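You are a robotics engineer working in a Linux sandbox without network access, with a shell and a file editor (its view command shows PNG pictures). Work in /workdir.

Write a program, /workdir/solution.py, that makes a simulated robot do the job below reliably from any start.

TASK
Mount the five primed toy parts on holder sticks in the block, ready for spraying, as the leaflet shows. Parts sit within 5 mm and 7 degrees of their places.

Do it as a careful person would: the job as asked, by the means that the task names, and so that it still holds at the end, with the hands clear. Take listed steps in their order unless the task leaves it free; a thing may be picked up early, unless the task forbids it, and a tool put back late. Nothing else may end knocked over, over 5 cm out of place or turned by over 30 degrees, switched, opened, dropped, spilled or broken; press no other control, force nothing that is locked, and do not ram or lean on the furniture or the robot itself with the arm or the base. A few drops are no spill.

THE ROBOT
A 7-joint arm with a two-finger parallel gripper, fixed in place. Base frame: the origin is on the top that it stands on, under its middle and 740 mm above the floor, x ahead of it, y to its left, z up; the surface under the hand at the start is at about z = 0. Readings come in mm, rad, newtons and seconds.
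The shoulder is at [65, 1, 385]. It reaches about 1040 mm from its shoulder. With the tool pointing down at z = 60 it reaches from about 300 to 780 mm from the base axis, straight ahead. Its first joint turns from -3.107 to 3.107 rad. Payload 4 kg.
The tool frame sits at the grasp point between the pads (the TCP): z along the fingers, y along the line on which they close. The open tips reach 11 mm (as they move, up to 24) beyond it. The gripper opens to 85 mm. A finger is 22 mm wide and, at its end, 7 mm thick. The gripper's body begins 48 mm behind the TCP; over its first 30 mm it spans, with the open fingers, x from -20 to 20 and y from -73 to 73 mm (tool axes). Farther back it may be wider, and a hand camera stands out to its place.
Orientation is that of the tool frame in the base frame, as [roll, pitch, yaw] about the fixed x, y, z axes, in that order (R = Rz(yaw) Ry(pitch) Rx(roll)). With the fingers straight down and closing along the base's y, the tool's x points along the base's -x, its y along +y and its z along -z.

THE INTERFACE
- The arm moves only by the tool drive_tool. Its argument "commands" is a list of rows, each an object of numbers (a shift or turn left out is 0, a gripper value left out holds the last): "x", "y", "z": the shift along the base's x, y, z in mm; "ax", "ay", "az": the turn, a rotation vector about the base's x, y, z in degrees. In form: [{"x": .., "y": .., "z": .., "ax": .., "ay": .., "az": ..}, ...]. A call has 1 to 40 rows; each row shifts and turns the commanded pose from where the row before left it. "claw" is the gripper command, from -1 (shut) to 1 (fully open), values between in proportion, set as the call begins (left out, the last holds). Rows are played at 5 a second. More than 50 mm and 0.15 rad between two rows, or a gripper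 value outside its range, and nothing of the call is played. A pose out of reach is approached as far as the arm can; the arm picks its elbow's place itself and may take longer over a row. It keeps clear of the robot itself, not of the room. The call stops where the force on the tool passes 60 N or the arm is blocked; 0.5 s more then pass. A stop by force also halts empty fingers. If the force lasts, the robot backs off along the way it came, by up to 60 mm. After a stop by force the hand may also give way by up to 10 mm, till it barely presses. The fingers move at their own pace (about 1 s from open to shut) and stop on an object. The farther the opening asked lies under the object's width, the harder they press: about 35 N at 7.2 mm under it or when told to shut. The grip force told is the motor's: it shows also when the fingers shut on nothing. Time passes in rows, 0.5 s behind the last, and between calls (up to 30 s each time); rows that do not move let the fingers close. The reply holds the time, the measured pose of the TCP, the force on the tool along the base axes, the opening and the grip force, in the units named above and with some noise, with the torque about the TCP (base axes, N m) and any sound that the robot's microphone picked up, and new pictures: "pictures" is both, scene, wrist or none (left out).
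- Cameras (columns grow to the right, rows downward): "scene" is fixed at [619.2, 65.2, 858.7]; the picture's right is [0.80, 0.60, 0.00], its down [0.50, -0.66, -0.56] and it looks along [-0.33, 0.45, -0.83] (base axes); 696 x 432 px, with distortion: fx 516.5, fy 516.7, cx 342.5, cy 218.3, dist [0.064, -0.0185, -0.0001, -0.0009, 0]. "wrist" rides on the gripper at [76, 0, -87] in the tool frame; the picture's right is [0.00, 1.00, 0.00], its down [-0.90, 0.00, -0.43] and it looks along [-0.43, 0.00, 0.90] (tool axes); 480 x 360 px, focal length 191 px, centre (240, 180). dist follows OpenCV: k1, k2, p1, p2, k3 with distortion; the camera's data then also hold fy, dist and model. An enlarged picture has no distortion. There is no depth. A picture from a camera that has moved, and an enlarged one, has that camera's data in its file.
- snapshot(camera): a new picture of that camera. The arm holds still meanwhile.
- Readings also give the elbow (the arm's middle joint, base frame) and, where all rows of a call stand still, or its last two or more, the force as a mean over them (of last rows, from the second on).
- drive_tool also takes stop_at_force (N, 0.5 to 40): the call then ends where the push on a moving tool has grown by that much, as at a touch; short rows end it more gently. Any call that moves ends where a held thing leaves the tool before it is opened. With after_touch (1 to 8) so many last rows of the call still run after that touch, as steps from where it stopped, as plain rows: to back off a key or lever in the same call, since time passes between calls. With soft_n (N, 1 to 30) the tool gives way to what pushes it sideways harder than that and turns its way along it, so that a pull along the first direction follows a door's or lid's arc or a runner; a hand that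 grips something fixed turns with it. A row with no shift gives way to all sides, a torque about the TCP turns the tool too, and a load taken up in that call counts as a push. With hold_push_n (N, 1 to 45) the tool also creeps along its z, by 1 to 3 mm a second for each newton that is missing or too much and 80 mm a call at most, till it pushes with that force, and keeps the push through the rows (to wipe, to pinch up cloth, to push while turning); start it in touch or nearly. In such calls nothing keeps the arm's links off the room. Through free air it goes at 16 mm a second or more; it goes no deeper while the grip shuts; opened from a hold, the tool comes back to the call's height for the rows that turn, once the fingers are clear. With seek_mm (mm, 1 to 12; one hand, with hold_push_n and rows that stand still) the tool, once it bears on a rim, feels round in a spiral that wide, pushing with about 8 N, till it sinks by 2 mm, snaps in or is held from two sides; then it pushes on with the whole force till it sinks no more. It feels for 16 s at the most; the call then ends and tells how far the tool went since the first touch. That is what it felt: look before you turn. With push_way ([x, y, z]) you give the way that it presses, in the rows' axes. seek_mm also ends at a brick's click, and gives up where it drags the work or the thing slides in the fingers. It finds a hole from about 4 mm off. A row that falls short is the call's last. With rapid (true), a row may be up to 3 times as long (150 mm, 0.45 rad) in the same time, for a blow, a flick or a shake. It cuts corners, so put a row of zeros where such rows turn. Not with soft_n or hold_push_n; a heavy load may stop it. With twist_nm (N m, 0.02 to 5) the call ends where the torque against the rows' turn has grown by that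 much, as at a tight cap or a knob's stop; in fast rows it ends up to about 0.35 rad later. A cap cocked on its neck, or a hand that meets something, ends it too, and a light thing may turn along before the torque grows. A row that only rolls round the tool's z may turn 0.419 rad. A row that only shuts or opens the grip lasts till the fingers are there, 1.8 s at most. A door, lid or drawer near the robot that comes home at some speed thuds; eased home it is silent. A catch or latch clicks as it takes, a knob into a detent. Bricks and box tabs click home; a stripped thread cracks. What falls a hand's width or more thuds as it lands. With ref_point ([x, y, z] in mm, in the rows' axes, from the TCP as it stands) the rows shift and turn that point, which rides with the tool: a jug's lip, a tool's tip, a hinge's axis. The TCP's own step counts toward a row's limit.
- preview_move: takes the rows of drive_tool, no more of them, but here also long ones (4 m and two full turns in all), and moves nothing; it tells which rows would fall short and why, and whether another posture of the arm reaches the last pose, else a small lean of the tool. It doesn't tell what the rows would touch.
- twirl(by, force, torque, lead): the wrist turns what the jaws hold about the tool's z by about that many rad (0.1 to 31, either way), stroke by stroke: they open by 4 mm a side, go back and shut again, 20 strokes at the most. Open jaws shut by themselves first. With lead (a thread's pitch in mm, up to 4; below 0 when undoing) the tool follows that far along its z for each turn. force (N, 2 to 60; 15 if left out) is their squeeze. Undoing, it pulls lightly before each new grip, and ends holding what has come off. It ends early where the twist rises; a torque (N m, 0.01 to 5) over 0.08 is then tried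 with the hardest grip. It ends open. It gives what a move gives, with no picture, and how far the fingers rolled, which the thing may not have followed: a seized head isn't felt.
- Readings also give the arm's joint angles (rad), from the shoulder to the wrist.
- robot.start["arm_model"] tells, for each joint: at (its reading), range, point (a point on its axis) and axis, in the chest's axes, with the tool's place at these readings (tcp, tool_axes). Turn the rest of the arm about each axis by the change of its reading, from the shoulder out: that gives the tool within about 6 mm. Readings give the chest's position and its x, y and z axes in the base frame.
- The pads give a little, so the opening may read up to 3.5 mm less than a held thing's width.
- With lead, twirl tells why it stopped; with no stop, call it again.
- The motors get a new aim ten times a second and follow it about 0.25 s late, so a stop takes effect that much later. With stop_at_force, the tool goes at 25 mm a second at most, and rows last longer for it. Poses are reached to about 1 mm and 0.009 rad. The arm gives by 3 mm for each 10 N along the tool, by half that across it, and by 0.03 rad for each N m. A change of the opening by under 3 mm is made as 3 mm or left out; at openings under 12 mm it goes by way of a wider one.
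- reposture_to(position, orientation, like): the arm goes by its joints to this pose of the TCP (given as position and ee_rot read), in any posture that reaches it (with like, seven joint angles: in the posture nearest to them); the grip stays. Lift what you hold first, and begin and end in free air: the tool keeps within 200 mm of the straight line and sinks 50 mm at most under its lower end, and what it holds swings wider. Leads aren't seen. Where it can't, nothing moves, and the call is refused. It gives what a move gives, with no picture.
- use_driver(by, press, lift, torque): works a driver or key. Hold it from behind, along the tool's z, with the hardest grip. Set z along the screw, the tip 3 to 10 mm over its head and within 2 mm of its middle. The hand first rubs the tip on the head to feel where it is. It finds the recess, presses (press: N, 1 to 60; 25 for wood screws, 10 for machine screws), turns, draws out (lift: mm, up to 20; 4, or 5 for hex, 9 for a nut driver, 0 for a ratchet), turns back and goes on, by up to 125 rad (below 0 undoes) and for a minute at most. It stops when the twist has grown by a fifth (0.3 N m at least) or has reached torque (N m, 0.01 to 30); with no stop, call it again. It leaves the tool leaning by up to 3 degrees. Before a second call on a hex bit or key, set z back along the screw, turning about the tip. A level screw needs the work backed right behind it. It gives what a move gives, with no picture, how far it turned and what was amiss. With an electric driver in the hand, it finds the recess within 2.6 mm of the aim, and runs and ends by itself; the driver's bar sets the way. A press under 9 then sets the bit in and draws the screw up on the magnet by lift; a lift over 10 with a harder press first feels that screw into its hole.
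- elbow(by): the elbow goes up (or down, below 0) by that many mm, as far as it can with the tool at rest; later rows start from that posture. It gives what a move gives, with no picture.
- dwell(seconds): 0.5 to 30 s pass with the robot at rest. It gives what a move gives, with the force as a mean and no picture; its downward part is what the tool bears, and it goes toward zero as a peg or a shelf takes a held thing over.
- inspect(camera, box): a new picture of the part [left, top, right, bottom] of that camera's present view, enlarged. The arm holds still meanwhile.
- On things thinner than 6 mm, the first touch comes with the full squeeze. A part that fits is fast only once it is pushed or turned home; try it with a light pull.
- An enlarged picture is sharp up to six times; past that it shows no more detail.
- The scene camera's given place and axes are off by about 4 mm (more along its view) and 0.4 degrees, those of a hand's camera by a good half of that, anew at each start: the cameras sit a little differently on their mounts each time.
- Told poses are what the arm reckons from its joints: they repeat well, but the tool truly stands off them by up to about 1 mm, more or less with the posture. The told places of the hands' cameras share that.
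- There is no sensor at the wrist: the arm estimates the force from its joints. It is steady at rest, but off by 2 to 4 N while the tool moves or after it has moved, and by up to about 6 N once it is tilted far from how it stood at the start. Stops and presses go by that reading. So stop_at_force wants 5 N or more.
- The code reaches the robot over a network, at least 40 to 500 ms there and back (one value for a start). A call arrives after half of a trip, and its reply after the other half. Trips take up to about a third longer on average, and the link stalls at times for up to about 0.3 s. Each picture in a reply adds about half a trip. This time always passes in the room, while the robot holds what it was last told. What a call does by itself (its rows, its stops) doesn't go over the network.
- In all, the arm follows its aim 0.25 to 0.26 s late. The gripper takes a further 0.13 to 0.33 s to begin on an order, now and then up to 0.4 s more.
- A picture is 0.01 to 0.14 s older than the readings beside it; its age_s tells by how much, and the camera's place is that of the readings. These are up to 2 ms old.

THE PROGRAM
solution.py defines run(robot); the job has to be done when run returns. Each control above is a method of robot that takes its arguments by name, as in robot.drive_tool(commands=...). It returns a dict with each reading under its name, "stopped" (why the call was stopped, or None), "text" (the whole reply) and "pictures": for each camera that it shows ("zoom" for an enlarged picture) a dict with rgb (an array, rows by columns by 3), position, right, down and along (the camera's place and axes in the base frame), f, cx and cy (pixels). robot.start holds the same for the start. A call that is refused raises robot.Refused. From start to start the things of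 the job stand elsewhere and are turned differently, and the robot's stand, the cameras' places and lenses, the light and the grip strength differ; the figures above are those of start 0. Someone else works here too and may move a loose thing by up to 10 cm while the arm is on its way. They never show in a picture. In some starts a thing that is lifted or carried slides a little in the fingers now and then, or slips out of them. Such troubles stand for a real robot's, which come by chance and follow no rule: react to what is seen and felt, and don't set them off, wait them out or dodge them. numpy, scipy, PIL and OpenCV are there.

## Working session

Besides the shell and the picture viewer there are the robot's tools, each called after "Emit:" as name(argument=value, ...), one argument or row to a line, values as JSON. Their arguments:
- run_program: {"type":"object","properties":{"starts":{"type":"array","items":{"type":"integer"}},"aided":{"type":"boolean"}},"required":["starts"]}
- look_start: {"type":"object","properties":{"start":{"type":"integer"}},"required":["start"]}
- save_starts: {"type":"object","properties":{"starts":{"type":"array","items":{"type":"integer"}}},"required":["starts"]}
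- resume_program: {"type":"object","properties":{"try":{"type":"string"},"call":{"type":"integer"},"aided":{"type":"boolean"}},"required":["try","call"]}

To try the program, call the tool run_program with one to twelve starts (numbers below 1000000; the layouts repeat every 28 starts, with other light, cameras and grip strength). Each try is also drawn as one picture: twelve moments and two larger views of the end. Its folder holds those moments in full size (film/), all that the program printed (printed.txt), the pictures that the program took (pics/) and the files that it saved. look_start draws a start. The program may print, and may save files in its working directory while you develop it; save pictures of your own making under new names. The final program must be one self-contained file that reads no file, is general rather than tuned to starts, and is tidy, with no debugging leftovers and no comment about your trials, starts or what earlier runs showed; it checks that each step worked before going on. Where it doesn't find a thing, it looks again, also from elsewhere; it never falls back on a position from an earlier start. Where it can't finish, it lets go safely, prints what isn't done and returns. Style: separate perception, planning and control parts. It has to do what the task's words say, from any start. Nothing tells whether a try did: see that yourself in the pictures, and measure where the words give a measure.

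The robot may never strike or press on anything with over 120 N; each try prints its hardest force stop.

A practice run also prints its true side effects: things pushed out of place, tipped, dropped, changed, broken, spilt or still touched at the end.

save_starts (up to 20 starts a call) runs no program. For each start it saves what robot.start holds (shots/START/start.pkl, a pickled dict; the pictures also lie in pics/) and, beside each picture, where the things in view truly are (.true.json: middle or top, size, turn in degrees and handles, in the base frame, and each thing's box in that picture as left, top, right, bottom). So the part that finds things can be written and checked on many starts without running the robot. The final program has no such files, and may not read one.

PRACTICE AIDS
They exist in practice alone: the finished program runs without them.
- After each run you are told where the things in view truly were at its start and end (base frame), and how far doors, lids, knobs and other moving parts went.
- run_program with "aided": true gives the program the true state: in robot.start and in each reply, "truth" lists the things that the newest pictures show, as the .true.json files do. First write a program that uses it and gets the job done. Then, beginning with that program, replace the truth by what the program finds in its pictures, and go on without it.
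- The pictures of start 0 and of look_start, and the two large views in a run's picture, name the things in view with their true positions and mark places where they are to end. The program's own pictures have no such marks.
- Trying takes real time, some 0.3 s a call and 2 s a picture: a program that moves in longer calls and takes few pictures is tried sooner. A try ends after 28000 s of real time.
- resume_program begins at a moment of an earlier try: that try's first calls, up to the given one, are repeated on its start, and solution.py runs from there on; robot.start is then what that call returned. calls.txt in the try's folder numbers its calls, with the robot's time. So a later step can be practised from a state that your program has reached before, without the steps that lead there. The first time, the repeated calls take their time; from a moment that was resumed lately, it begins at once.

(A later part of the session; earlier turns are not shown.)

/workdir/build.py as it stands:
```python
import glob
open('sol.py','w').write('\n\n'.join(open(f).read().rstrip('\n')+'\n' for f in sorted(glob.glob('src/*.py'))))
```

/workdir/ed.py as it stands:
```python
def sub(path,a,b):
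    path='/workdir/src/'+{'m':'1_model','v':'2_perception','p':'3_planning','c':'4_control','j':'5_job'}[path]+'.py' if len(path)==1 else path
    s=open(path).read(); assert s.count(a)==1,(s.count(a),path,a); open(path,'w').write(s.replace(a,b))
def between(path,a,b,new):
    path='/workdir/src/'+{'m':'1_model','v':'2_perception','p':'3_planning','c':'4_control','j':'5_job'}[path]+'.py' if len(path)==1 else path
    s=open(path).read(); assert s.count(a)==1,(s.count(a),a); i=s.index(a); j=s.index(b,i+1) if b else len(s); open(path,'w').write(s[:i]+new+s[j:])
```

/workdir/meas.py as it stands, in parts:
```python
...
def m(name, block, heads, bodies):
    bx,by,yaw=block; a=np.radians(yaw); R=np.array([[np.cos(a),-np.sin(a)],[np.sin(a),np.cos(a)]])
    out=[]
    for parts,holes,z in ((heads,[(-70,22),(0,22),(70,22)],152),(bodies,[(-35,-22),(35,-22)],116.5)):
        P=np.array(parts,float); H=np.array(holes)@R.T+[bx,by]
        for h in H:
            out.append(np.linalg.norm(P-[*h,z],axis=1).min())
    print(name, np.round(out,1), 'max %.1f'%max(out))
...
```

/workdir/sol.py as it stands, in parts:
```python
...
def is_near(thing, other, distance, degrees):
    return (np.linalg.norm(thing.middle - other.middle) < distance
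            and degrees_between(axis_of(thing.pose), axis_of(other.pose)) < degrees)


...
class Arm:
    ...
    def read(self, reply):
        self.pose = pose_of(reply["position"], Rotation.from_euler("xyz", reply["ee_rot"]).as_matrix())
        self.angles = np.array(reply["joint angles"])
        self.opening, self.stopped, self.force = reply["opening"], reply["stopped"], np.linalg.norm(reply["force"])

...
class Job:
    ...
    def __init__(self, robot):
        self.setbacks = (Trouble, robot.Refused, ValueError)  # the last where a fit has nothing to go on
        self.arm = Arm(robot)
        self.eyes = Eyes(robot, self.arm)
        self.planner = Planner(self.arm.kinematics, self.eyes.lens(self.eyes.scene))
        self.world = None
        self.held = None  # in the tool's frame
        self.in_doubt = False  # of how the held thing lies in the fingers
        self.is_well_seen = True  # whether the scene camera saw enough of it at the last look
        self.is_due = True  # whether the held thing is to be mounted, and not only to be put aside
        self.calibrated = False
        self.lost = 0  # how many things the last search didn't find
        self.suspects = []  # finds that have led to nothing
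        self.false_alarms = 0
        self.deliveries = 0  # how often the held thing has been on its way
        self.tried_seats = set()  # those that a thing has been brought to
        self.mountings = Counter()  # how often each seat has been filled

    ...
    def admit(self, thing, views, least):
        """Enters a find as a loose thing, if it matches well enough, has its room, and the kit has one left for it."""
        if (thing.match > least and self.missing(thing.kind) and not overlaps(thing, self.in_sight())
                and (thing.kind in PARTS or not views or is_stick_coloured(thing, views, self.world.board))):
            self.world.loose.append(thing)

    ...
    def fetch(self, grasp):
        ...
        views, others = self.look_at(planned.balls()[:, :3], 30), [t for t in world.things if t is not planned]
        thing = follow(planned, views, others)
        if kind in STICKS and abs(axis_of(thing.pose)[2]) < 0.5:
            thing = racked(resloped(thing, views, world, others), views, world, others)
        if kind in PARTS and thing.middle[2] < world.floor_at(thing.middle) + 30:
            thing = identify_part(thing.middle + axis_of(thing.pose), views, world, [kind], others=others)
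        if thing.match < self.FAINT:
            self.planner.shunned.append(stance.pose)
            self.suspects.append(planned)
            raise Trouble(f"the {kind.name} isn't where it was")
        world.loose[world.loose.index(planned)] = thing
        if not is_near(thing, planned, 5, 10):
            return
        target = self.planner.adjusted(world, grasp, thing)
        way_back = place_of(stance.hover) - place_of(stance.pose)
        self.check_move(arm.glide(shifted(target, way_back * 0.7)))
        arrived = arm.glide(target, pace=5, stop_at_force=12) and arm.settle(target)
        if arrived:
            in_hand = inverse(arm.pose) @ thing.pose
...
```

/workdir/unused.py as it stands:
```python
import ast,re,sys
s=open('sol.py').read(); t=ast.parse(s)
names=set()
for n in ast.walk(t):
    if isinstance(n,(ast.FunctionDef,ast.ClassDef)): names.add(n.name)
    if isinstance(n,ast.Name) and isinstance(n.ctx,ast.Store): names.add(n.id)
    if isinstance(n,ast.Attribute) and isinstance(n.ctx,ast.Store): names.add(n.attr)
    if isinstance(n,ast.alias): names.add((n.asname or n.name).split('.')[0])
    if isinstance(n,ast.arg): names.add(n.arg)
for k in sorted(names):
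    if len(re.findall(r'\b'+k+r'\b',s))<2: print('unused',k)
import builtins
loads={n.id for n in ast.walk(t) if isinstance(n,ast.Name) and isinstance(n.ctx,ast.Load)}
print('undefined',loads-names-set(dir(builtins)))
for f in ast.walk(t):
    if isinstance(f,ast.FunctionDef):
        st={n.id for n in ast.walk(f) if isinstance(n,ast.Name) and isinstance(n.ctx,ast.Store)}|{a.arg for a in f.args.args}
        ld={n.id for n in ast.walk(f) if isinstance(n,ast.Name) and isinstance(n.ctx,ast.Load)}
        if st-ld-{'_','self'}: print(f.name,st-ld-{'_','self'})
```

```bash
cd /workdir; python3 - <<'E'
from ed import *
sub('j','''        self.suspects = []  # finds that have led to nothing
''','''        self.suspects = []  # finds that have led to nothing since the last search
        self.disproved = []  # all finds that a close look didn't bear out
''')
sub('j','''        """Enters a find as a loose thing, if it matches well enough, has its room, and the kit has one left for it."""
''','''        """Enters a find as a loose thing, if it matches well enough, has its room, and the kit has one left for it."""
        if sum(is_near(thing, other, 10, 180) for other in self.disproved) > 1:
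            least = self.CERTAIN
''')
sub('j','''            self.suspects.append(planned)
''','''            self.suspects.append(planned)
            self.disproved.append(planned)
''')
E
grep -n -A6 "^def is_near" src/*.py; python3 build.py; python3 unused.py; awk 'length>120' src/*.py; cp solution.py probe_065.py; cat solution.py | head -12
```

```text
src/1_model.py:252:def is_near(thing, other, distance, degrees):
src/1_model.py-253-    return (np.linalg.norm(thing.middle - other.middle) < distance
src/1_model.py-254-            and degrees_between(axis_of(thing.pose), axis_of(other.pose)) < degrees)
src/1_model.py-255-
src/1_model.py-256-
src/1_model.py-257-def balls_of(things):
src/1_model.py-258-    return np.vstack([np.zeros((0, 4))] + [thing.balls() for thing in things])
undefined {'trouble'}
import sys; sys.path.insert(0,'/workdir')
import dev
from dev import *
def run(robot):
    dev.RESUME=(248,'064_start248/o009_stock.pkl'); dev.TROUBLES=8
    _init=Job.run
    def run_(j):
        j.tried_seats={(LONG,0),(LONG,1),(LONG,2),(SHORT,0),(SHORT,1),(BODY,0),(BODY,1)}; _init(j)
    Job.run=run_
    dev.run(robot)
```

Emit:
resume_program(
  try="064_start248",
  call=314,
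)

```text
start 248: the program ran to its end; ended at 871 s after 252 calls; force stops 0; side effects: none; picture: runs/066_start248/film.png
truly, at the start (base frame, mm): stick block middle [304.0, 493.0, 32.0], turned 74.0 degrees; long holder stick middle [487.0, 302.0, 25.0], turned 180.0 degrees; long holder stick middle [391.0, 302.0, 25.0], turned 180.0 degrees; long holder stick middle [295.0, 302.0, 25.0], turned 180.0 degrees; short holder stick middle [439.0, 321.0, 25.0], turned 180.0 degrees; short holder stick middle [343.0, 321.0, 25.0], turned 180.0 degrees; primed toy head middle [442.0, 601.0, 34.0], turned 130.0 degrees; primed toy head middle [300.0, 660.0, 34.0], turned -11.0 degrees; primed toy head middle [246.0, 748.0, 34.0], turned -3.0 degrees; primed toy body middle [525.0, 620.0, 37.0], turned -180.0 degrees; primed toy body middle [479.0, 496.0, 37.0], turned 17.0 degrees
truly, at the end (base frame, mm): stick block middle [299.0, 495.0, 32.0], turned 74.0 degrees; long holder stick middle [278.0, 502.0, 87.0], turned -116.0 degrees; long holder stick middle [297.0, 568.0, 87.0], turned -115.0 degrees; long holder stick middle [259.0, 434.0, 87.0], turned -56.0 degrees; short holder stick middle [311.0, 455.0, 68.0], turned -34.0 degrees; short holder stick middle [330.0, 523.0, 68.0], turned -46.0 degrees; primed toy head middle [295.0, 567.0, 152.0], turned 159.0 degrees; primed toy head middle [278.0, 502.0, 152.0], turned -32.0 degrees; primed toy head middle [258.0, 434.0, 152.0], turned -13.0 degrees; primed toy body middle [311.0, 455.0, 117.0], turned -149.0 degrees; primed toy body middle [331.0, 522.0, 116.0], turned 66.0 degrees; work board middle [382.0, 513.0, 12.0], turned 89.0 degrees; spraying stand leaflet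 middle [67.0, 560.0, 133.0], turned 78.0 degrees
Trouble: a head isn't where it was; All five parts are mounted. [456s]
```

```bash
cd /workdir; python3 build.py; cp sol.py solution.py; cp -r src src_bak16; md5sum solution.py; wc -l solution.py; python3 unused.py; grep -nEi "open\(|pickle|truth|debug|trial|start [0-9]|earlier|TODO|imwrite" solution.py; python3 -c "import ast;ast.parse(open('solution.py').read())"; cat meas.py
```

```text
e4f39b75a6689c93889d23e233b28fe2  solution.py
2328 solution.py
undefined {'trouble'}
1537:        trials = [(extra + grasps[0].stance.cost, extra, plan, grasps) for thing, grasps in choices if grasps
1540:        for _, extra, plan, grasps in sorted(trials, key=lambda trial: trial[0]):
"""usage: meas.py 'bx by yaw | x y z, ...(heads) | x y z, ... (bodies)' -> distance of each part from over its hole"""
import sys, numpy as np
def m(name, block, heads, bodies):
    bx,by,yaw=block; a=np.radians(yaw); R=np.array([[np.cos(a),-np.sin(a)],[np.sin(a),np.cos(a)]])
    out=[]
    for parts,holes,z in ((heads,[(-70,22),(0,22),(70,22)],152),(bodies,[(-35,-22),(35,-22)],116.5)):
        P=np.array(parts,float); H=np.array(holes)@R.T+[bx,by]
        for h in H:
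            out.append(np.linalg.norm(P-[*h,z],axis=1).min())
    print(name, np.round(out,1), 'max %.1f'%max(out))
if __name__=='__main__':
    m(200,(398,327,3),[(466,351,152),(396,351,152),(326,346,152)],[(364,303,117),(434,306,117)])
    m(201,(324,471,79),[(302,476,152),(316,543,152),(289,407,152)],[(340,433,117),(352,501,117)])
    m(202,(468,31,136),[(403,64,152),(503,-35,152),(453,15,152)],[(509,23,117),(458,72,117)])
    m(203,(397,248,-10),[(401,270,152),(331,283,152),(469,259,152)],[(428,220,117),(358,231,116)])
    m(204,(567,49,-91),[(589,49,152),(587,-21,152),(590,120,152)],[(546,84,117),(545,15,117)])
    m(205,(416,584,-97),[(445,651,152),(437,581,152),(429,512,152)],[(392,553,117),(399,621,117)])
```

Emit:
run_program(
  starts=[256,257,258,259,260,261],
)

```text
start 256: the program ran to its end; ended at 592 s after 426 calls; force stops 0; side effects: none; picture: runs/067_start256/film.png
truly, at the start (base frame, mm): stick block middle [398.0, 327.0, 32.0], turned 3.0 degrees; long holder stick middle [479.0, 173.0, 25.0], turned 179.0 degrees; long holder stick middle [383.0, 175.0, 25.0], turned 179.0 degrees; long holder stick middle [287.0, 177.0, 25.0], turned 179.0 degrees; short holder stick middle [431.0, 193.0, 25.0], turned 179.0 degrees; short holder stick middle [335.0, 195.0, 25.0], turned 179.0 degrees; primed toy head middle [256.0, 611.0, 34.0], turned 165.0 degrees; primed toy head middle [368.0, 420.0, 34.0], turned -3.0 degrees; primed toy head middle [372.0, 675.0, 34.0], turned -16.0 degrees; primed toy body middle [469.0, 474.0, 37.0], turned 74.0 degrees; primed toy body middle [284.0, 512.0, 37.0], turned -87.0 degrees; work board middle [383.0, 385.0, 12.0], turned 89.0 degrees
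truly, at the end (base frame, mm): stick block middle [398.0, 327.0, 32.0], turned 2.0 degrees; long holder stick middle [467.0, 352.0, 87.0], turned 175.0 degrees; long holder stick middle [396.0, 349.0, 87.0], turned -174.0 degrees; long holder stick middle [327.0, 346.0, 87.0], turned -155.0 degrees; short holder stick middle [434.0, 306.0, 68.0], turned -45.0 degrees; short holder stick middle [363.0, 303.0, 68.0], turned -72.0 degrees; primed toy head middle [467.0, 353.0, 152.0], turned 135.0 degrees; primed toy head middle [396.0, 350.0, 152.0], turned -62.0 degrees; primed toy head middle [327.0, 346.0, 152.0], turned 64.0 degrees; primed toy body middle [363.0, 303.0, 117.0], turned 55.0 degrees; primed toy body middle [434.0, 306.0, 117.0], turned -47.0 degrees; work board middle [383.0, 385.0, 12.0], turned 89.0 degrees; spraying stand leaflet middle [78.0, 385.0, 133.0], turned 101.0 degrees
All five parts are mounted.

start 257: the program ran to its end; ended at 622 s after 431 calls; force stops 0; side effects: none; picture: runs/067_start257/film.png
truly, at the start (base frame, mm): stick block middle [324.0, 471.0, 32.0], turned 79.0 degrees; long holder stick middle [479.0, 269.0, 25.0], turned -180.0 degrees; long holder stick middle [383.0, 268.0, 25.0], turned -180.0 degrees; long holder stick middle [287.0, 268.0, 25.0], turned -180.0 degrees; short holder stick middle [431.0, 288.0, 25.0], turned -180.0 degrees; short holder stick middle [335.0, 287.0, 25.0], turned -180.0 degrees; primed toy head middle [514.0, 528.0, 34.0], turned 12.0 degrees; primed toy head middle [438.0, 450.0, 34.0], turned 156.0 degrees; primed toy head middle [385.0, 653.0, 34.0], turned 145.0 degrees; primed toy body middle [507.0, 786.0, 37.0], turned -96.0 degrees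; primed toy body middle [383.0, 726.0, 37.0], turned 28.0 degrees; work board middle [378.0, 478.0, 12.0], turned 90.0 degrees
truly, at the end (base frame, mm): stick block middle [324.0, 471.0, 32.0], turned 79.0 degrees; long holder stick middle [303.0, 475.0, 87.0], turned -125.0 degrees; long holder stick middle [316.0, 544.0, 87.0], turned -45.0 degrees; long holder stick middle [289.0, 406.0, 87.0], turned -75.0 degrees; short holder stick middle [339.0, 432.0, 68.0], turned -35.0 degrees; short holder stick middle [353.0, 501.0, 68.0], turned -45.0 degrees; primed toy head middle [303.0, 475.0, 152.0], turned -18.0 degrees; primed toy head middle [316.0, 543.0, 152.0], turned -173.0 degrees; primed toy head middle [289.0, 406.0, 152.0], turned 124.0 degrees; primed toy body middle [340.0, 432.0, 117.0], turned -24.0 degrees; primed toy body middle [353.0, 500.0, 117.0], turned 89.0 degrees; work board middle [378.0, 478.0, 12.0], turned 90.0 degrees; spraying stand leaflet middle [97.0, 578.0, 133.0], turned 85.0 degrees
All five parts are mounted.

start 258: the program ran to its end; ended at 649 s after 425 calls; force stops 0; side effects: none; picture: runs/067_start258/film.png
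truly, at the start (base frame, mm): stick block middle [468.0, 31.0, 32.0], turned 136.0 degrees; long holder stick middle [710.0, -20.0, 25.0], turned -134.0 degrees; long holder stick middle [644.0, -90.0, 25.0], turned -134.0 degrees; long holder stick middle [577.0, -159.0, 25.0], turned -134.0 degrees; short holder stick middle [663.0, -42.0, 25.0], turned -134.0 degrees; short holder stick middle [597.0, -111.0, 25.0], turned -134.0 degrees; primed toy head middle [433.0, 336.0, 25.0], turned 57.0 degrees; primed toy head middle [292.0, 228.0, 34.0], turned 99.0 degrees; primed toy head middle [536.0, 125.0, 34.0], turned -164.0 degrees; primed toy body middle [610.0, 74.0, 37.0], turned -118.0 degrees; primed toy body middle [369.0, 199.0, 37.0], turned 87.0 degrees; spraying stand leaflet middle [329.0, -211.0, 133.0], turned 127.0 degrees
truly, at the end (base frame, mm): stick block middle [469.0, 32.0, 32.0], turned 136.0 degrees; long holder stick middle [403.0, 65.0, 87.0], turned 158.0 degrees; long holder stick middle [454.0, 16.0, 87.0], turned 93.0 degrees; long holder stick middle [504.0, -32.0, 87.0], turned -64.0 degrees; short holder stick middle [459.0, 72.0, 68.0], turned 105.0 degrees; short holder stick middle [510.0, 24.0, 68.0], turned 116.0 degrees; primed toy head middle [403.0, 66.0, 152.0], turned -45.0 degrees; primed toy head middle [454.0, 15.0, 152.0], turned 60.0 degrees; primed toy head middle [504.0, -32.0, 152.0], turned 146.0 degrees; primed toy body middle [510.0, 24.0, 117.0], turned -107.0 degrees; primed toy body middle [460.0, 72.0, 117.0], turned -12.0 degrees; work board middle [489.0, 53.0, 12.0], turned 136.0 degrees
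All five parts are mounted.

start 259: the program ran to its end; ended at 760 s after 596 calls; force stops 0; side effects: none; picture: runs/067_start259/film.png
truly, at the start (base frame, mm): stick block middle [397.0, 248.0, 32.0], turned -10.0 degrees; long holder stick middle [529.0, 110.0, 25.0], turned -179.0 degrees; long holder stick middle [433.0, 109.0, 25.0], turned -179.0 degrees; long holder stick middle [337.0, 108.0, 25.0], turned -179.0 degrees; short holder stick middle [481.0, 129.0, 25.0], turned -179.0 degrees; short holder stick middle [385.0, 128.0, 25.0], turned -179.0 degrees; primed toy head middle [538.0, 417.0, 34.0], turned -94.0 degrees; primed toy head middle [489.0, 640.0, 34.0], turned 40.0 degrees; primed toy head middle [358.0, 412.0, 34.0], turned 52.0 degrees; primed toy body middle [552.0, 329.0, 37.0], turned 146.0 degrees; primed toy body middle [338.0, 585.0, 37.0], turned 172.0 degrees; spraying stand leaflet middle [126.0, 371.0, 133.0], turned 97.0 degrees; work board middle [427.0, 319.0, 12.0], turned 91.0 degrees
truly, at the end (base frame, mm): stick block middle [397.0, 248.0, 32.0], turned -10.0 degrees; long holder stick middle [469.0, 258.0, 87.0], turned -175.0 degrees; long holder stick middle [400.0, 269.0, 87.0], turned 155.0 degrees; long holder stick middle [331.0, 281.0, 87.0], turned 116.0 degrees; short holder stick middle [427.0, 220.0, 68.0], turned -95.0 degrees; short holder stick middle [358.0, 232.0, 68.0], turned -74.0 degrees; primed toy head middle [401.0, 269.0, 152.0], turned -96.0 degrees; primed toy head middle [331.0, 281.0, 152.0], turned -10.0 degrees; primed toy head middle [470.0, 257.0, 152.0], turned 33.0 degrees; primed toy body middle [427.0, 220.0, 117.0], turned 179.0 degrees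; primed toy body middle [359.0, 232.0, 117.0], turned 63.0 degrees; work board middle [427.0, 319.0, 12.0], turned 91.0 degrees; spraying stand leaflet middle [126.0, 371.0, 133.0], turned 97.0 degrees
Trouble: the long stick has left the fingers
Trouble: the long stick doesn't go onto its seat
Trouble: the short stick doesn't go onto its seat
Trouble: a move fell short (stopped in row 5: the held thing left the tool; the commanded pose is now the measured one)
Trouble: the head has left the fingers
All five parts are mounted.

start 260: the program ran to its end; ended at 795 s after 454 calls; force stops 0; side effects: none; picture: runs/067_start260/film.png
truly, at the start (base frame, mm): stick block middle [567.0, 49.0, 32.0], turned -91.0 degrees; long holder stick middle [489.0, -207.0, 25.0], turned 133.0 degrees; long holder stick middle [423.0, -138.0, 25.0], turned 133.0 degrees; long holder stick middle [357.0, -68.0, 25.0], turned 133.0 degrees; short holder stick middle [470.0, -159.0, 25.0], turned 133.0 degrees; short holder stick middle [404.0, -90.0, 25.0], turned 133.0 degrees; primed toy head middle [802.0, 109.0, 34.0], turned -171.0 degrees; primed toy head middle [894.0, 236.0, 17.0], turned 132.0 degrees; primed toy head middle [736.0, 210.0, 34.0], turned -131.0 degrees; primed toy body middle [691.0, -60.0, 37.0], turned 0.0 degrees; primed toy body middle [711.0, 101.0, 37.0], turned 41.0 degrees; work board middle [573.0, 10.0, 12.0], turned 43.0 degrees
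truly, at the end (base frame, mm): stick block middle [567.0, 49.0, 32.0], turned -91.0 degrees; long holder stick middle [590.0, 120.0, 87.0], turned -165.0 degrees; long holder stick middle [589.0, 49.0, 87.0], turned -175.0 degrees; long holder stick middle [587.0, -21.0, 87.0], turned -154.0 degrees; short holder stick middle [544.0, 15.0, 68.0], turned -114.0 degrees; short holder stick middle [545.0, 85.0, 68.0], turned -115.0 degrees; primed toy head middle [589.0, 50.0, 152.0], turned 69.0 degrees; primed toy head middle [586.0, -21.0, 152.0], turned 174.0 degrees; primed toy head middle [590.0, 119.0, 152.0], turned -142.0 degrees; primed toy body middle [544.0, 84.0, 117.0], turned 10.0 degrees; primed toy body middle [544.0, 15.0, 117.0], turned -59.0 degrees; spraying stand leaflet middle [424.0, 246.0, 133.0], turned 43.0 degrees; work board middle [573.0, 10.0, 12.0], turned 43.0 degrees
All five parts are mounted.

start 261: the program ran to its end; ended at 749 s after 448 calls; force stops 0; side effects: none; picture: runs/067_start261/film.png
truly, at the start (base frame, mm): stick block middle [418.0, 586.0, 32.0], turned -96.0 degrees; long holder stick middle [422.0, 171.0, 25.0], turned 180.0 degrees; long holder stick middle [326.0, 172.0, 25.0], turned 180.0 degrees; long holder stick middle [230.0, 172.0, 25.0], turned 180.0 degrees; short holder stick middle [374.0, 190.0, 25.0], turned 180.0 degrees; short holder stick middle [278.0, 191.0, 25.0], turned 180.0 degrees; primed toy head middle [431.0, 310.0, 34.0], turned 151.0 degrees; primed toy head middle [237.0, 634.0, 34.0], turned 65.0 degrees; primed toy head middle [322.0, 650.0, 34.0], turned 75.0 degrees; primed toy body middle [418.0, 405.0, 37.0], turned -90.0 degrees;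 primed toy body middle [227.0, 434.0, 37.0], turned -42.0 degrees; work board middle [323.0, 382.0, 12.0], turned 90.0 degrees; spraying stand leaflet middle [25.0, 435.0, 133.0], turned 87.0 degrees
truly, at the end (base frame, mm): stick block middle [417.0, 586.0, 32.0], turned -96.0 degrees; long holder stick middle [447.0, 653.0, 87.0], turned -125.0 degrees; long holder stick middle [438.0, 583.0, 87.0], turned -126.0 degrees; long holder stick middle [431.0, 514.0, 87.0], turned -85.0 degrees; short holder stick middle [399.0, 623.0, 68.0], turned -135.0 degrees; short holder stick middle [392.0, 554.0, 68.0], turned -144.0 degrees; primed toy head middle [437.0, 583.0, 152.0], turned -9.0 degrees; primed toy head middle [447.0, 653.0, 152.0], turned 55.0 degrees; primed toy head middle [431.0, 515.0, 152.0], turned 5.0 degrees; primed toy body middle [391.0, 554.0, 116.0], turned -170.0 degrees; primed toy body middle [398.0, 623.0, 117.0], turned -2.0 degrees; work board middle [323.0, 382.0, 12.0], turned 90.0 degrees; spraying stand leaflet middle [25.0, 435.0, 133.0], turned 87.0 degrees
A long stick sits askew.
All five parts are mounted.
```

```bash
cd /workdir; python3 - <<'E'
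from meas import m
m(256,(398,327,2),[(467,353,152),(396,350,152),(327,346,152)],[(363,303,117),(434,306,117)])
m(257,(324,471,79),[(303,475,152),(316,543,152),(289,406,152)],[(340,432,117),(353,500,117)])
m(258,(469,32,136),[(403,66,152),(454,15,152),(504,-32,152)],[(510,24,117),(460,72,117)])
m(259,(397,248,-10),[(401,269,152),(331,281,152),(470,257,152)],[(427,220,117),(359,232,117)])
m(260,(567,49,-91),[(589,50,152),(586,-21,152),(590,119,152)],[(544,84,117),(544,15,117)])
m(261,(417,586,-96),[(437,583,152),(447,653,152),(431,515,152)],[(391,554,116),(398,623,117)])
E
```

```text
256 [0.6 1.6 1.6 1.2 0.6] max 1.6
257 [0.5 0.6 0.9 1.3 1.5] max 1.5
258 [0.5 1.2 1.3 0.9 1. ] max 1.3
259 [1.2 0.7 0.6 0.7 0.9] max 1.2
260 [0.5 1.4 1.8 1.7 0.9] max 1.8
261 [0.9 2.  1.1 0.9 0.8] max 2.0
```

View /workdir/runs/067_start259/film.png

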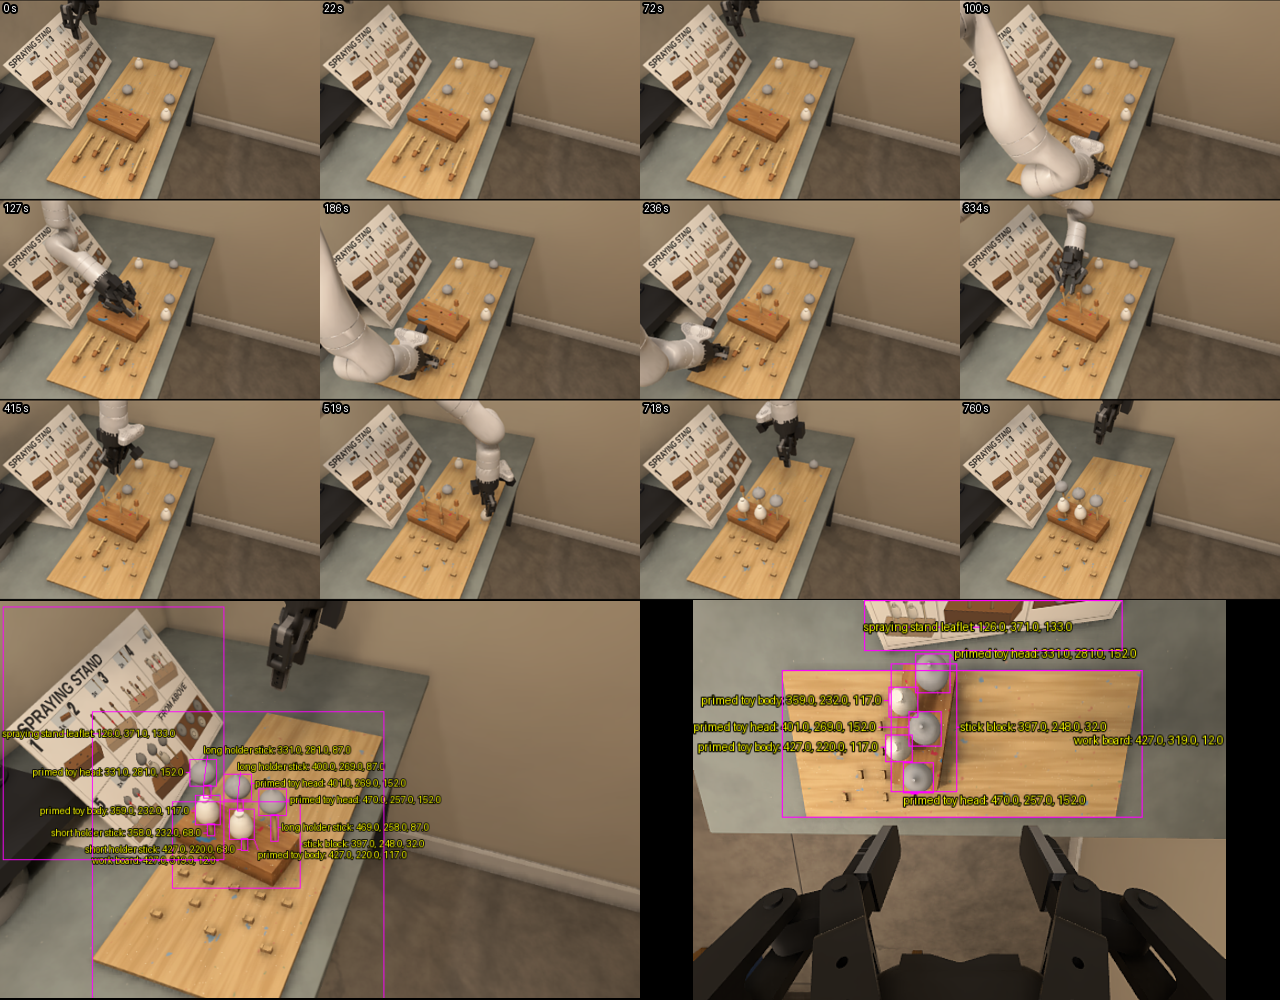

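```bash
cd /workdir; cp solution.py final_solution.py; md5sum solution.py
```

```text
e4f39b75a6689c93889d23e233b28fe2  solution.py
```

Emit:
run_program(
  starts=[262,263,264,265,266,267],
)

```text
start 262: the program ran to its end; ended at 652 s after 430 calls; force stops 0; side effects: none; picture: runs/068_start262/film.png
truly, at the start (base frame, mm): stick block middle [402.0, 350.0, 32.0], turned 83.0 degrees; long holder stick middle [529.0, 158.0, 25.0], turned 179.0 degrees; long holder stick middle [433.0, 160.0, 25.0], turned 179.0 degrees; long holder stick middle [337.0, 162.0, 25.0], turned 179.0 degrees; short holder stick middle [481.0, 178.0, 25.0], turned 179.0 degrees; short holder stick middle [385.0, 180.0, 25.0], turned 179.0 degrees; primed toy head middle [547.0, 615.0, 34.0], turned -155.0 degrees; primed toy head middle [478.0, 708.0, 34.0], turned 44.0 degrees; primed toy head middle [299.0, 515.0, 34.0], turned 12.0 degrees; primed toy body middle [523.0, 402.0, 37.0], turned 46.0 degrees; primed toy body middle [416.0, 500.0, 37.0], turned -58.0 degrees; work board middle [434.0, 370.0, 12.0], turned 89.0 degrees
truly, at the end (base frame, mm): stick block middle [402.0, 350.0, 32.0], turned 83.0 degrees; long holder stick middle [380.0, 352.0, 87.0], turned -35.0 degrees; long holder stick middle [389.0, 422.0, 87.0], turned -46.0 degrees; long holder stick middle [372.0, 283.0, 87.0], turned -65.0 degrees; short holder stick middle [428.0, 382.0, 68.0], turned -45.0 degrees; short holder stick middle [420.0, 312.0, 68.0], turned -35.0 degrees; primed toy head middle [380.0, 352.0, 152.0], turned -136.0 degrees; primed toy head middle [372.0, 282.0, 152.0], turned 64.0 degrees; primed toy head middle [389.0, 421.0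, 152.0], turned 12.0 degrees; primed toy body middle [428.0, 383.0, 117.0], turned 46.0 degrees; primed toy body middle [420.0, 312.0, 117.0], turned -58.0 degrees; work board middle [434.0, 370.0, 12.0], turned 89.0 degrees
Trouble: a body isn't where it was
All five parts are mounted.

start 263: the program ran to its end; ended at 629 s after 453 calls; force stops 0; side effects: none; picture: runs/068_start263/film.png
truly, at the start (base frame, mm): stick block middle [408.0, 385.0, 32.0], turned 89.0 degrees; long holder stick middle [534.0, 173.0, 25.0], turned 179.0 degrees; long holder stick middle [438.0, 174.0, 25.0], turned 179.0 degrees; long holder stick middle [342.0, 176.0, 25.0], turned 179.0 degrees; short holder stick middle [486.0, 192.0, 25.0], turned 179.0 degrees; short holder stick middle [390.0, 194.0, 25.0], turned 179.0 degrees; primed toy head middle [449.0, 579.0, 34.0], turned -2.0 degrees; primed toy head middle [443.0, 679.0, 34.0], turned 127.0 degrees; primed toy head middle [521.0, 602.0, 34.0], turned 167.0 degrees; primed toy body middle [526.0, 459.0, 37.0], turned -56.0 degrees; primed toy body middle [332.0, 610.0, 37.0], turned 9.0 degrees; work board middle [438.0, 384.0, 12.0], turned 89.0 degrees
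truly, at the end (base frame, mm): stick block middle [408.0, 385.0, 32.0], turned 89.0 degrees; long holder stick middle [386.0, 386.0, 87.0], turned -34.0 degrees; long holder stick middle [387.0, 455.0, 87.0], turned -43.0 degrees; long holder stick middle [385.0, 315.0, 87.0], turned -34.0 degrees; short holder stick middle [431.0, 419.0, 68.0], turned -36.0 degrees; short holder stick middle [429.0, 349.0, 68.0], turned -35.0 degrees; primed toy head middle [387.0, 455.0, 152.0], turned -22.0 degrees; primed toy head middle [385.0, 314.0, 152.0], turned 126.0 degrees; primed toy head middle [386.0, 385.0, 152.0], turned -53.0 degrees; primed toy body middle [431.0, 419.0, 116.0], turned -25.0 degrees; primed toy body middle [429.0, 349.0, 117.0], turned 10.0 degrees; work board middle [438.0, 384.0, 12.0], turned 89.0 degrees; spraying stand leaflet middle [141.0, 476.0, 133.0], turned 95.0 degrees
Trouble: the head has left the fingers
All five parts are mounted.

start 264: the program ran to its end; ended at 694 s after 508 calls; force stops 0; side effects: none; picture: runs/068_start264/film.png
truly, at the start (base frame, mm): stick block middle [394.0, -41.0, 32.0], turned 149.0 degrees; long holder stick middle [712.0, -160.0, 25.0], turned -133.0 degrees; long holder stick middle [647.0, -230.0, 25.0], turned -133.0 degrees; long holder stick middle [582.0, -300.0, 25.0], turned -133.0 degrees; short holder stick middle [666.0, -182.0, 25.0], turned -133.0 degrees; short holder stick middle [601.0, -252.0, 25.0], turned -133.0 degrees; primed toy head middle [493.0, 94.0, 34.0], turned 83.0 degrees; primed toy head middle [219.0, 207.0, 16.0], turned 87.0 degrees; primed toy head middle [568.0, 17.0, 34.0], turned -177.0 degrees; primed toy body middle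 [272.0, 70.0, 37.0], turned -3.0 degrees; primed toy body middle [372.0, 203.0, 37.0], turned -14.0 degrees; work board middle [490.0, -90.0, 12.0], turned 137.0 degrees
truly, at the end (base frame, mm): stick block middle [396.0, -42.0, 32.0], turned 149.0 degrees; long holder stick middle [325.0, -24.0, 87.0], turned 85.0 degrees; long holder stick middle [384.0, -60.0, 87.0], turned 104.0 degrees; long holder stick middle [444.0, -97.0, 87.0], turned 74.0 degrees; short holder stick middle [377.0, -4.0, 68.0], turned 100.0 degrees; short holder stick middle [437.0, -41.0, 68.0], turned 125.0 degrees; primed toy head middle [444.0, -97.0, 152.0], turned 76.0 degrees; primed toy head middle [325.0, -23.0, 152.0], turned 149.0 degrees; primed toy head middle [384.0, -60.0, 152.0], turned 84.0 degrees; primed toy body middle [378.0, -4.0, 117.0], turned -4.0 degrees; primed toy body middle [438.0, -41.0, 117.0], turned -84.0 degrees; work board middle [490.0, -90.0, 12.0], turned 137.0 degrees
A head sits askew.
A head sits askew.
All five parts are mounted.

start 265: the program ran to its end; ended at 696 s after 419 calls; force stops 0; side effects: none; picture: runs/068_start265/film.png
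truly, at the start (base frame, mm): stick block middle [311.0, 438.0, 32.0], turned 89.0 degrees; long holder stick middle [436.0, 225.0, 25.0], turned 179.0 degrees; long holder stick middle [340.0, 228.0, 25.0], turned 179.0 degrees; long holder stick middle [244.0, 230.0, 25.0], turned 179.0 degrees; short holder stick middle [389.0, 246.0, 25.0], turned 179.0 degrees; short holder stick middle [293.0, 248.0, 25.0], turned 179.0 degrees; primed toy head middle [397.0, 409.0, 34.0], turned 169.0 degrees; primed toy head middle [454.0, 771.0, 34.0], turned 42.0 degrees; primed toy head middle [369.0, 648.0, 34.0], turned 88.0 degrees; primed toy body middle [371.0, 775.0, 37.0], turned 45.0 degrees; primed toy body middle [446.0, 530.0, 37.0], turned 120.0 degrees; work board middle [341.0, 438.0, 12.0], turned 89.0 degrees
truly, at the end (base frame, mm): stick block middle [311.0, 438.0, 32.0], turned 89.0 degrees; long holder stick middle [290.0, 509.0, 87.0], turned -114.0 degrees; long holder stick middle [288.0, 439.0, 87.0], turned -134.0 degrees; long holder stick middle [288.0, 369.0, 87.0], turned 45.0 degrees; short holder stick middle [334.0, 473.0, 68.0], turned -16.0 degrees; short holder stick middle [332.0, 403.0, 68.0], turned -19.0 degrees; primed toy head middle [290.0, 509.0, 152.0], turned 169.0 degrees; primed toy head middle [289.0, 368.0, 152.0], turned -118.0 degrees; primed toy head middle [287.0, 439.0, 152.0], turned 69.0 degrees; primed toy body middle [332.0, 402.0, 116.0], turned 106.0 degrees; primed toy body middle [334.0, 473.0, 117.0], turned 170.0 degrees; work board middle [341.0, 438.0, 12.0], turned 89.0 degrees; spraying stand leaflet middle [34.0, 500.0, 133.0], turned 78.0 degrees
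All five parts are mounted.

start 266: the program ran to its end; ended at 906 s after 491 calls; force stops 0; side effects: none; picture: runs/068_start266/film.png
truly, at the start (base frame, mm): stick block middle [366.0, 466.0, 32.0], turned 89.0 degrees; long holder stick middle [491.0, 253.0, 25.0], turned 179.0 degrees; long holder stick middle [395.0, 255.0, 25.0], turned 179.0 degrees; long holder stick middle [299.0, 257.0, 25.0], turned 179.0 degrees; short holder stick middle [444.0, 273.0, 25.0], turned 179.0 degrees; short holder stick middle [348.0, 275.0, 25.0], turned 179.0 degrees; primed toy head middle [484.0, 501.0, 34.0], turned -1.0 degrees; primed toy head middle [331.0, 745.0, 34.0], turned -168.0 degrees; primed toy head middle [414.0, 621.0, 34.0], turned -137.0 degrees; primed toy body middle [509.0, 638.0, 37.0], turned 95.0 degrees; primed toy body middle [272.0, 584.0, 37.0], turned -10.0 degrees; spraying stand leaflet middle [102.0, 457.0, 133.0], turned 82.0 degrees; work board middle [396.0, 465.0, 12.0], turned 89.0 degrees
truly, at the end (base frame, mm): stick block middle [366.0, 466.0, 32.0], turned 89.0 degrees; long holder stick middle [344.0, 466.0, 87.0], turned -126.0 degrees; long holder stick middle [346.0, 536.0, 87.0], turned -45.0 degrees; long holder stick middle [343.0, 396.0, 87.0], turned -55.0 degrees; short holder stick middle [389.0, 500.0, 68.0], turned -34.0 degrees; short holder stick middle [388.0, 430.0, 68.0], turned -35.0 degrees; primed toy head middle [346.0, 536.0, 152.0], turned 19.0 degrees; primed toy head middle [343.0, 396.0, 152.0], turned -168.0 degrees; primed toy head middle [344.0, 467.0, 152.0], turned -157.0 degrees; primed toy body middle [390.0, 500.0, 117.0], turned -130.0 degrees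; primed toy body middle [387.0, 430.0, 117.0], turned 35.0 degrees; work board middle [396.0, 465.0, 12.0], turned 89.0 degrees; spraying stand leaflet middle [102.0, 457.0, 133.0], turned 82.0 degrees
truly, parts that move: teal mailer right inner wall turns from 90 (shut) to 0 (open) degrees: 0 at the start, 0 to 0 on the way, 0 at the end; teal mailer right wall top turns from 90 (shut) to 0 (open) degrees: 0 at the start, 0 to 0 on the way, 0 at the end; teal mailer right front ear turns from 90 (shut) to 0 (open) degrees: -0 at the start, -0 to -0 on the way, -0 at the end; teal mailer right outer wall turns from 90 (shut) to 0 (open) degrees: 0 at the start, 0 to 0 on the way, 0 at the end
Trouble: the body has left the fingers
All five parts are mounted.

start 267: the program ran to its end; ended at 813 s after 495 calls; force stops 0; side effects: none; picture: runs/068_start267/film.png
truly, at the start (base frame, mm): stick block middle [273.0, 337.0, 32.0], turned 33.0 degrees; long holder stick middle [388.0, 162.0, 25.0], turned -179.0 degrees; long holder stick middle [292.0, 160.0, 25.0], turned -179.0 degrees; long holder stick middle [196.0, 159.0, 25.0], turned -179.0 degrees; short holder stick middle [340.0, 180.0, 25.0], turned -179.0 degrees; short holder stick middle [244.0, 179.0, 25.0], turned -179.0 degrees; primed toy head middle [423.0, 415.0, 34.0], turned -89.0 degrees; primed toy head middle [313.0, 677.0, 34.0], turned 8.0 degrees; primed toy head middle [401.0, 694.0, 34.0], turned 84.0 degrees; primed toy body middle [207.0, 514.0, 37.0], turned -112.0 degrees; primed toy body middle [195.0, 596.0, 37.0], turned -41.0 degrees; work board middle [285.0, 370.0, 12.0], turned 91.0 degrees
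truly, at the end (base frame, mm): stick block middle [273.0, 337.0, 32.0], turned 33.0 degrees; long holder stick middle [319.0, 394.0, 87.0], turned -146.0 degrees; long holder stick middle [261.0, 357.0, 87.0], turned 135.0 degrees; long holder stick middle [203.0, 317.0, 87.0], turned -12.0 degrees; short holder stick middle [314.0, 338.0, 68.0], turned -66.0 degrees; short holder stick middle [255.0, 300.0, 68.0], turned -135.0 degrees; primed toy head middle [319.0, 394.0, 152.0], turned -40.0 degrees; primed toy head middle [261.0, 359.0, 152.0], turned -62.0 degrees; primed toy head middle [203.0, 317.0, 152.0], turned 27.0 degrees; primed toy body middle [313.0, 338.0, 117.0], turned -111.0 degrees; primed toy body middle [255.0, 299.0, 117.0], turned -10.0 degrees; work board middle [285.0, 370.0, 12.0], turned 91.0 degrees; spraying stand leaflet middle [-28.0, 429.0, 133.0], turned 104.0 degrees
Trouble: a move fell short (None)
Trouble: the short stick has left the fingers
All five parts are mounted.
```

```bash
cd /workdir; md5sum solution.py final_solution.py sol.py; python3 - <<'E'
from meas import m
m(262,(402,350,83),[(380,352,152),(372,282,152),(389,421,152)],[(428,383,117),(420,312,117)])
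m(263,(408,385,89),[(387,455,152),(385,314,152),(386,385,152)],[(431,419,116),(429,349,117)])
m(264,(396,-42,149),[(444,-97,152),(325,-23,152),(384,-60,152)],[(378,-4,117),(438,-41,117)])
m(265,(311,438,89),[(290,509,152),(289,368,152),(287,439,152)],[(332,402,116),(334,473,117)])
m(266,(366,466,89),[(346,536,152),(343,396,152),(344,467,152)],[(390,500,117),(387,430,117)])
m(267,(273,337,33),[(319,394,152),(261,359,152),(203,317,152)],[(313,338,117),(255,299,117)])
E
ls runs/068_start264/film | tail -4
python3 - <<'E'
import cv2,numpy as np,glob
ims=[]
for r,s in [('067',s) for s in range(256,262)]+[('068',s) for s in range(262,268)]:
    fs=sorted(glob.glob(f'/workdir/runs/{r}_start{s}/pics/*.png'),key=lambda p:int(p.split('/')[-1].split('_')[0]))
    im=cv2.resize(cv2.imread(fs[-1]),(464,288),interpolation=cv2.INTER_AREA); cv2.putText(im,str(s),(4,20),0,.7,(255,255,0),2); ims.append(im)
cv2.imwrite('/workdir/my/ends.png',np.vstack([np.hstack(ims[i:i+4]) for i in range(0,12,4)]))
E
```

```text
e4f39b75a6689c93889d23e233b28fe2  solution.py
e4f39b75a6689c93889d23e233b28fe2  final_solution.py
e4f39b75a6689c93889d23e233b28fe2  sol.py
262 [1.3 0.7 1.2 0.9 1.1] max 1.3
263 [1.4 0.4 0.4 0.9 0.9] max 1.4
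264 [0.7 1.1 1.8 0.9 1.4] max 1.8
265 [1.3 2.1 0.7 0.9 0.7] max 2.1
266 [0.5 0.6 0.9 0.9 1.6] max 1.6
267 [0.8 3.5 0.8 0.9 1.5] max 3.5
08_363s.png
09_449s.png
10_588s.png
11_694s.png
```

View /workdir/my/ends.png

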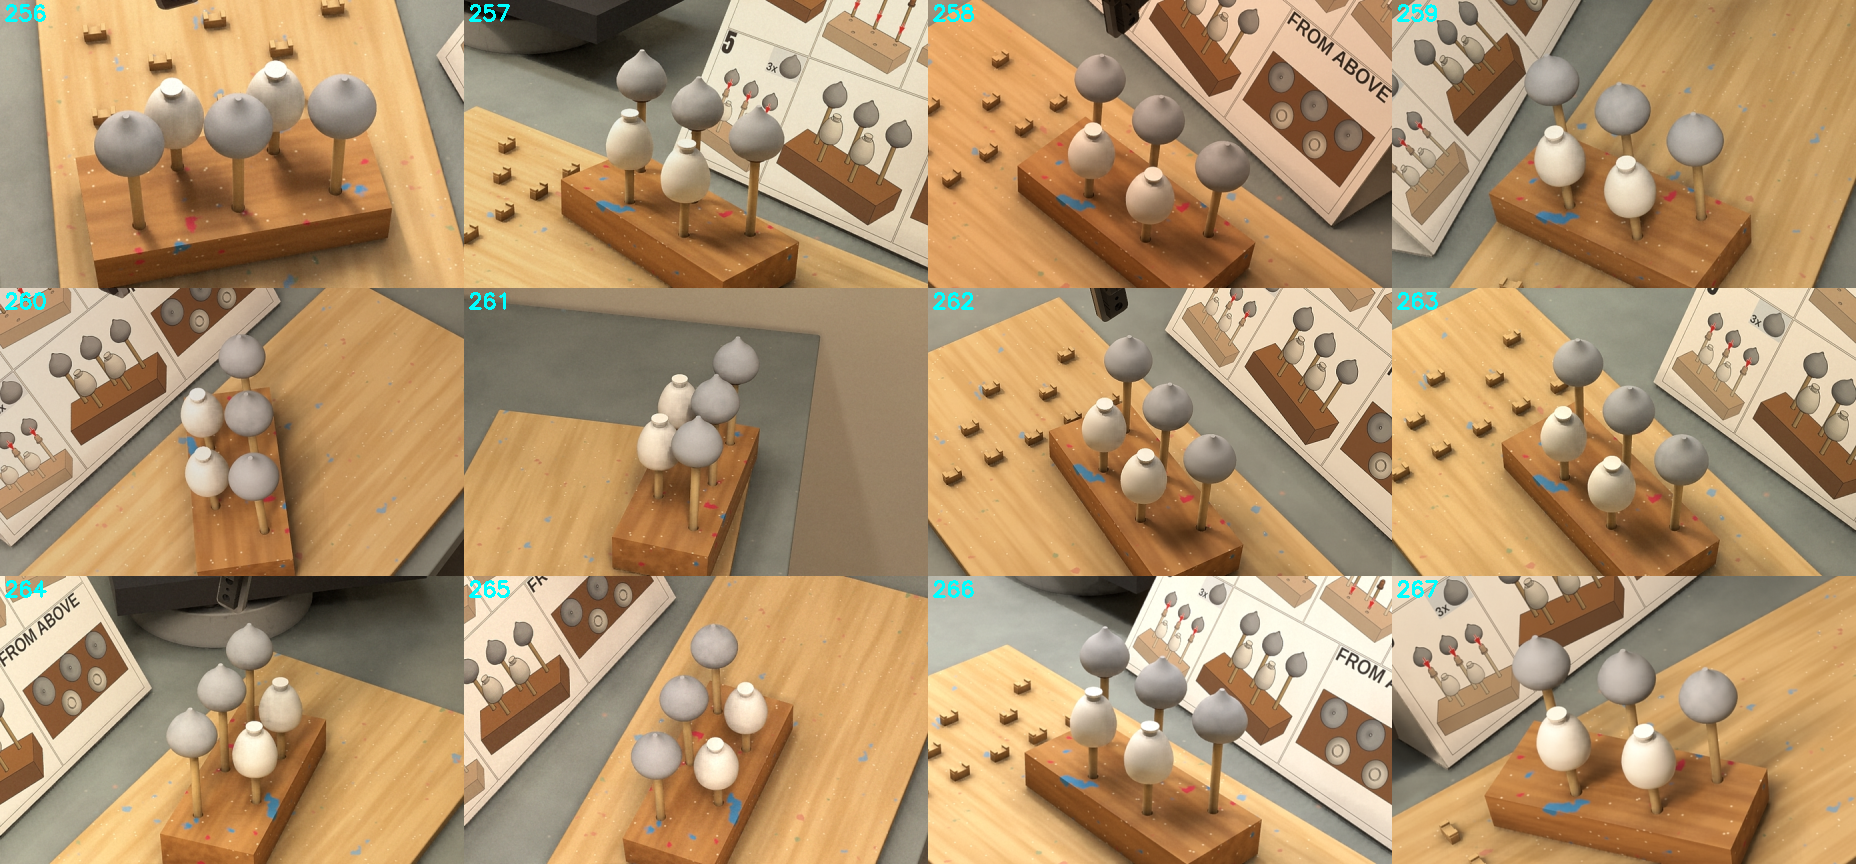

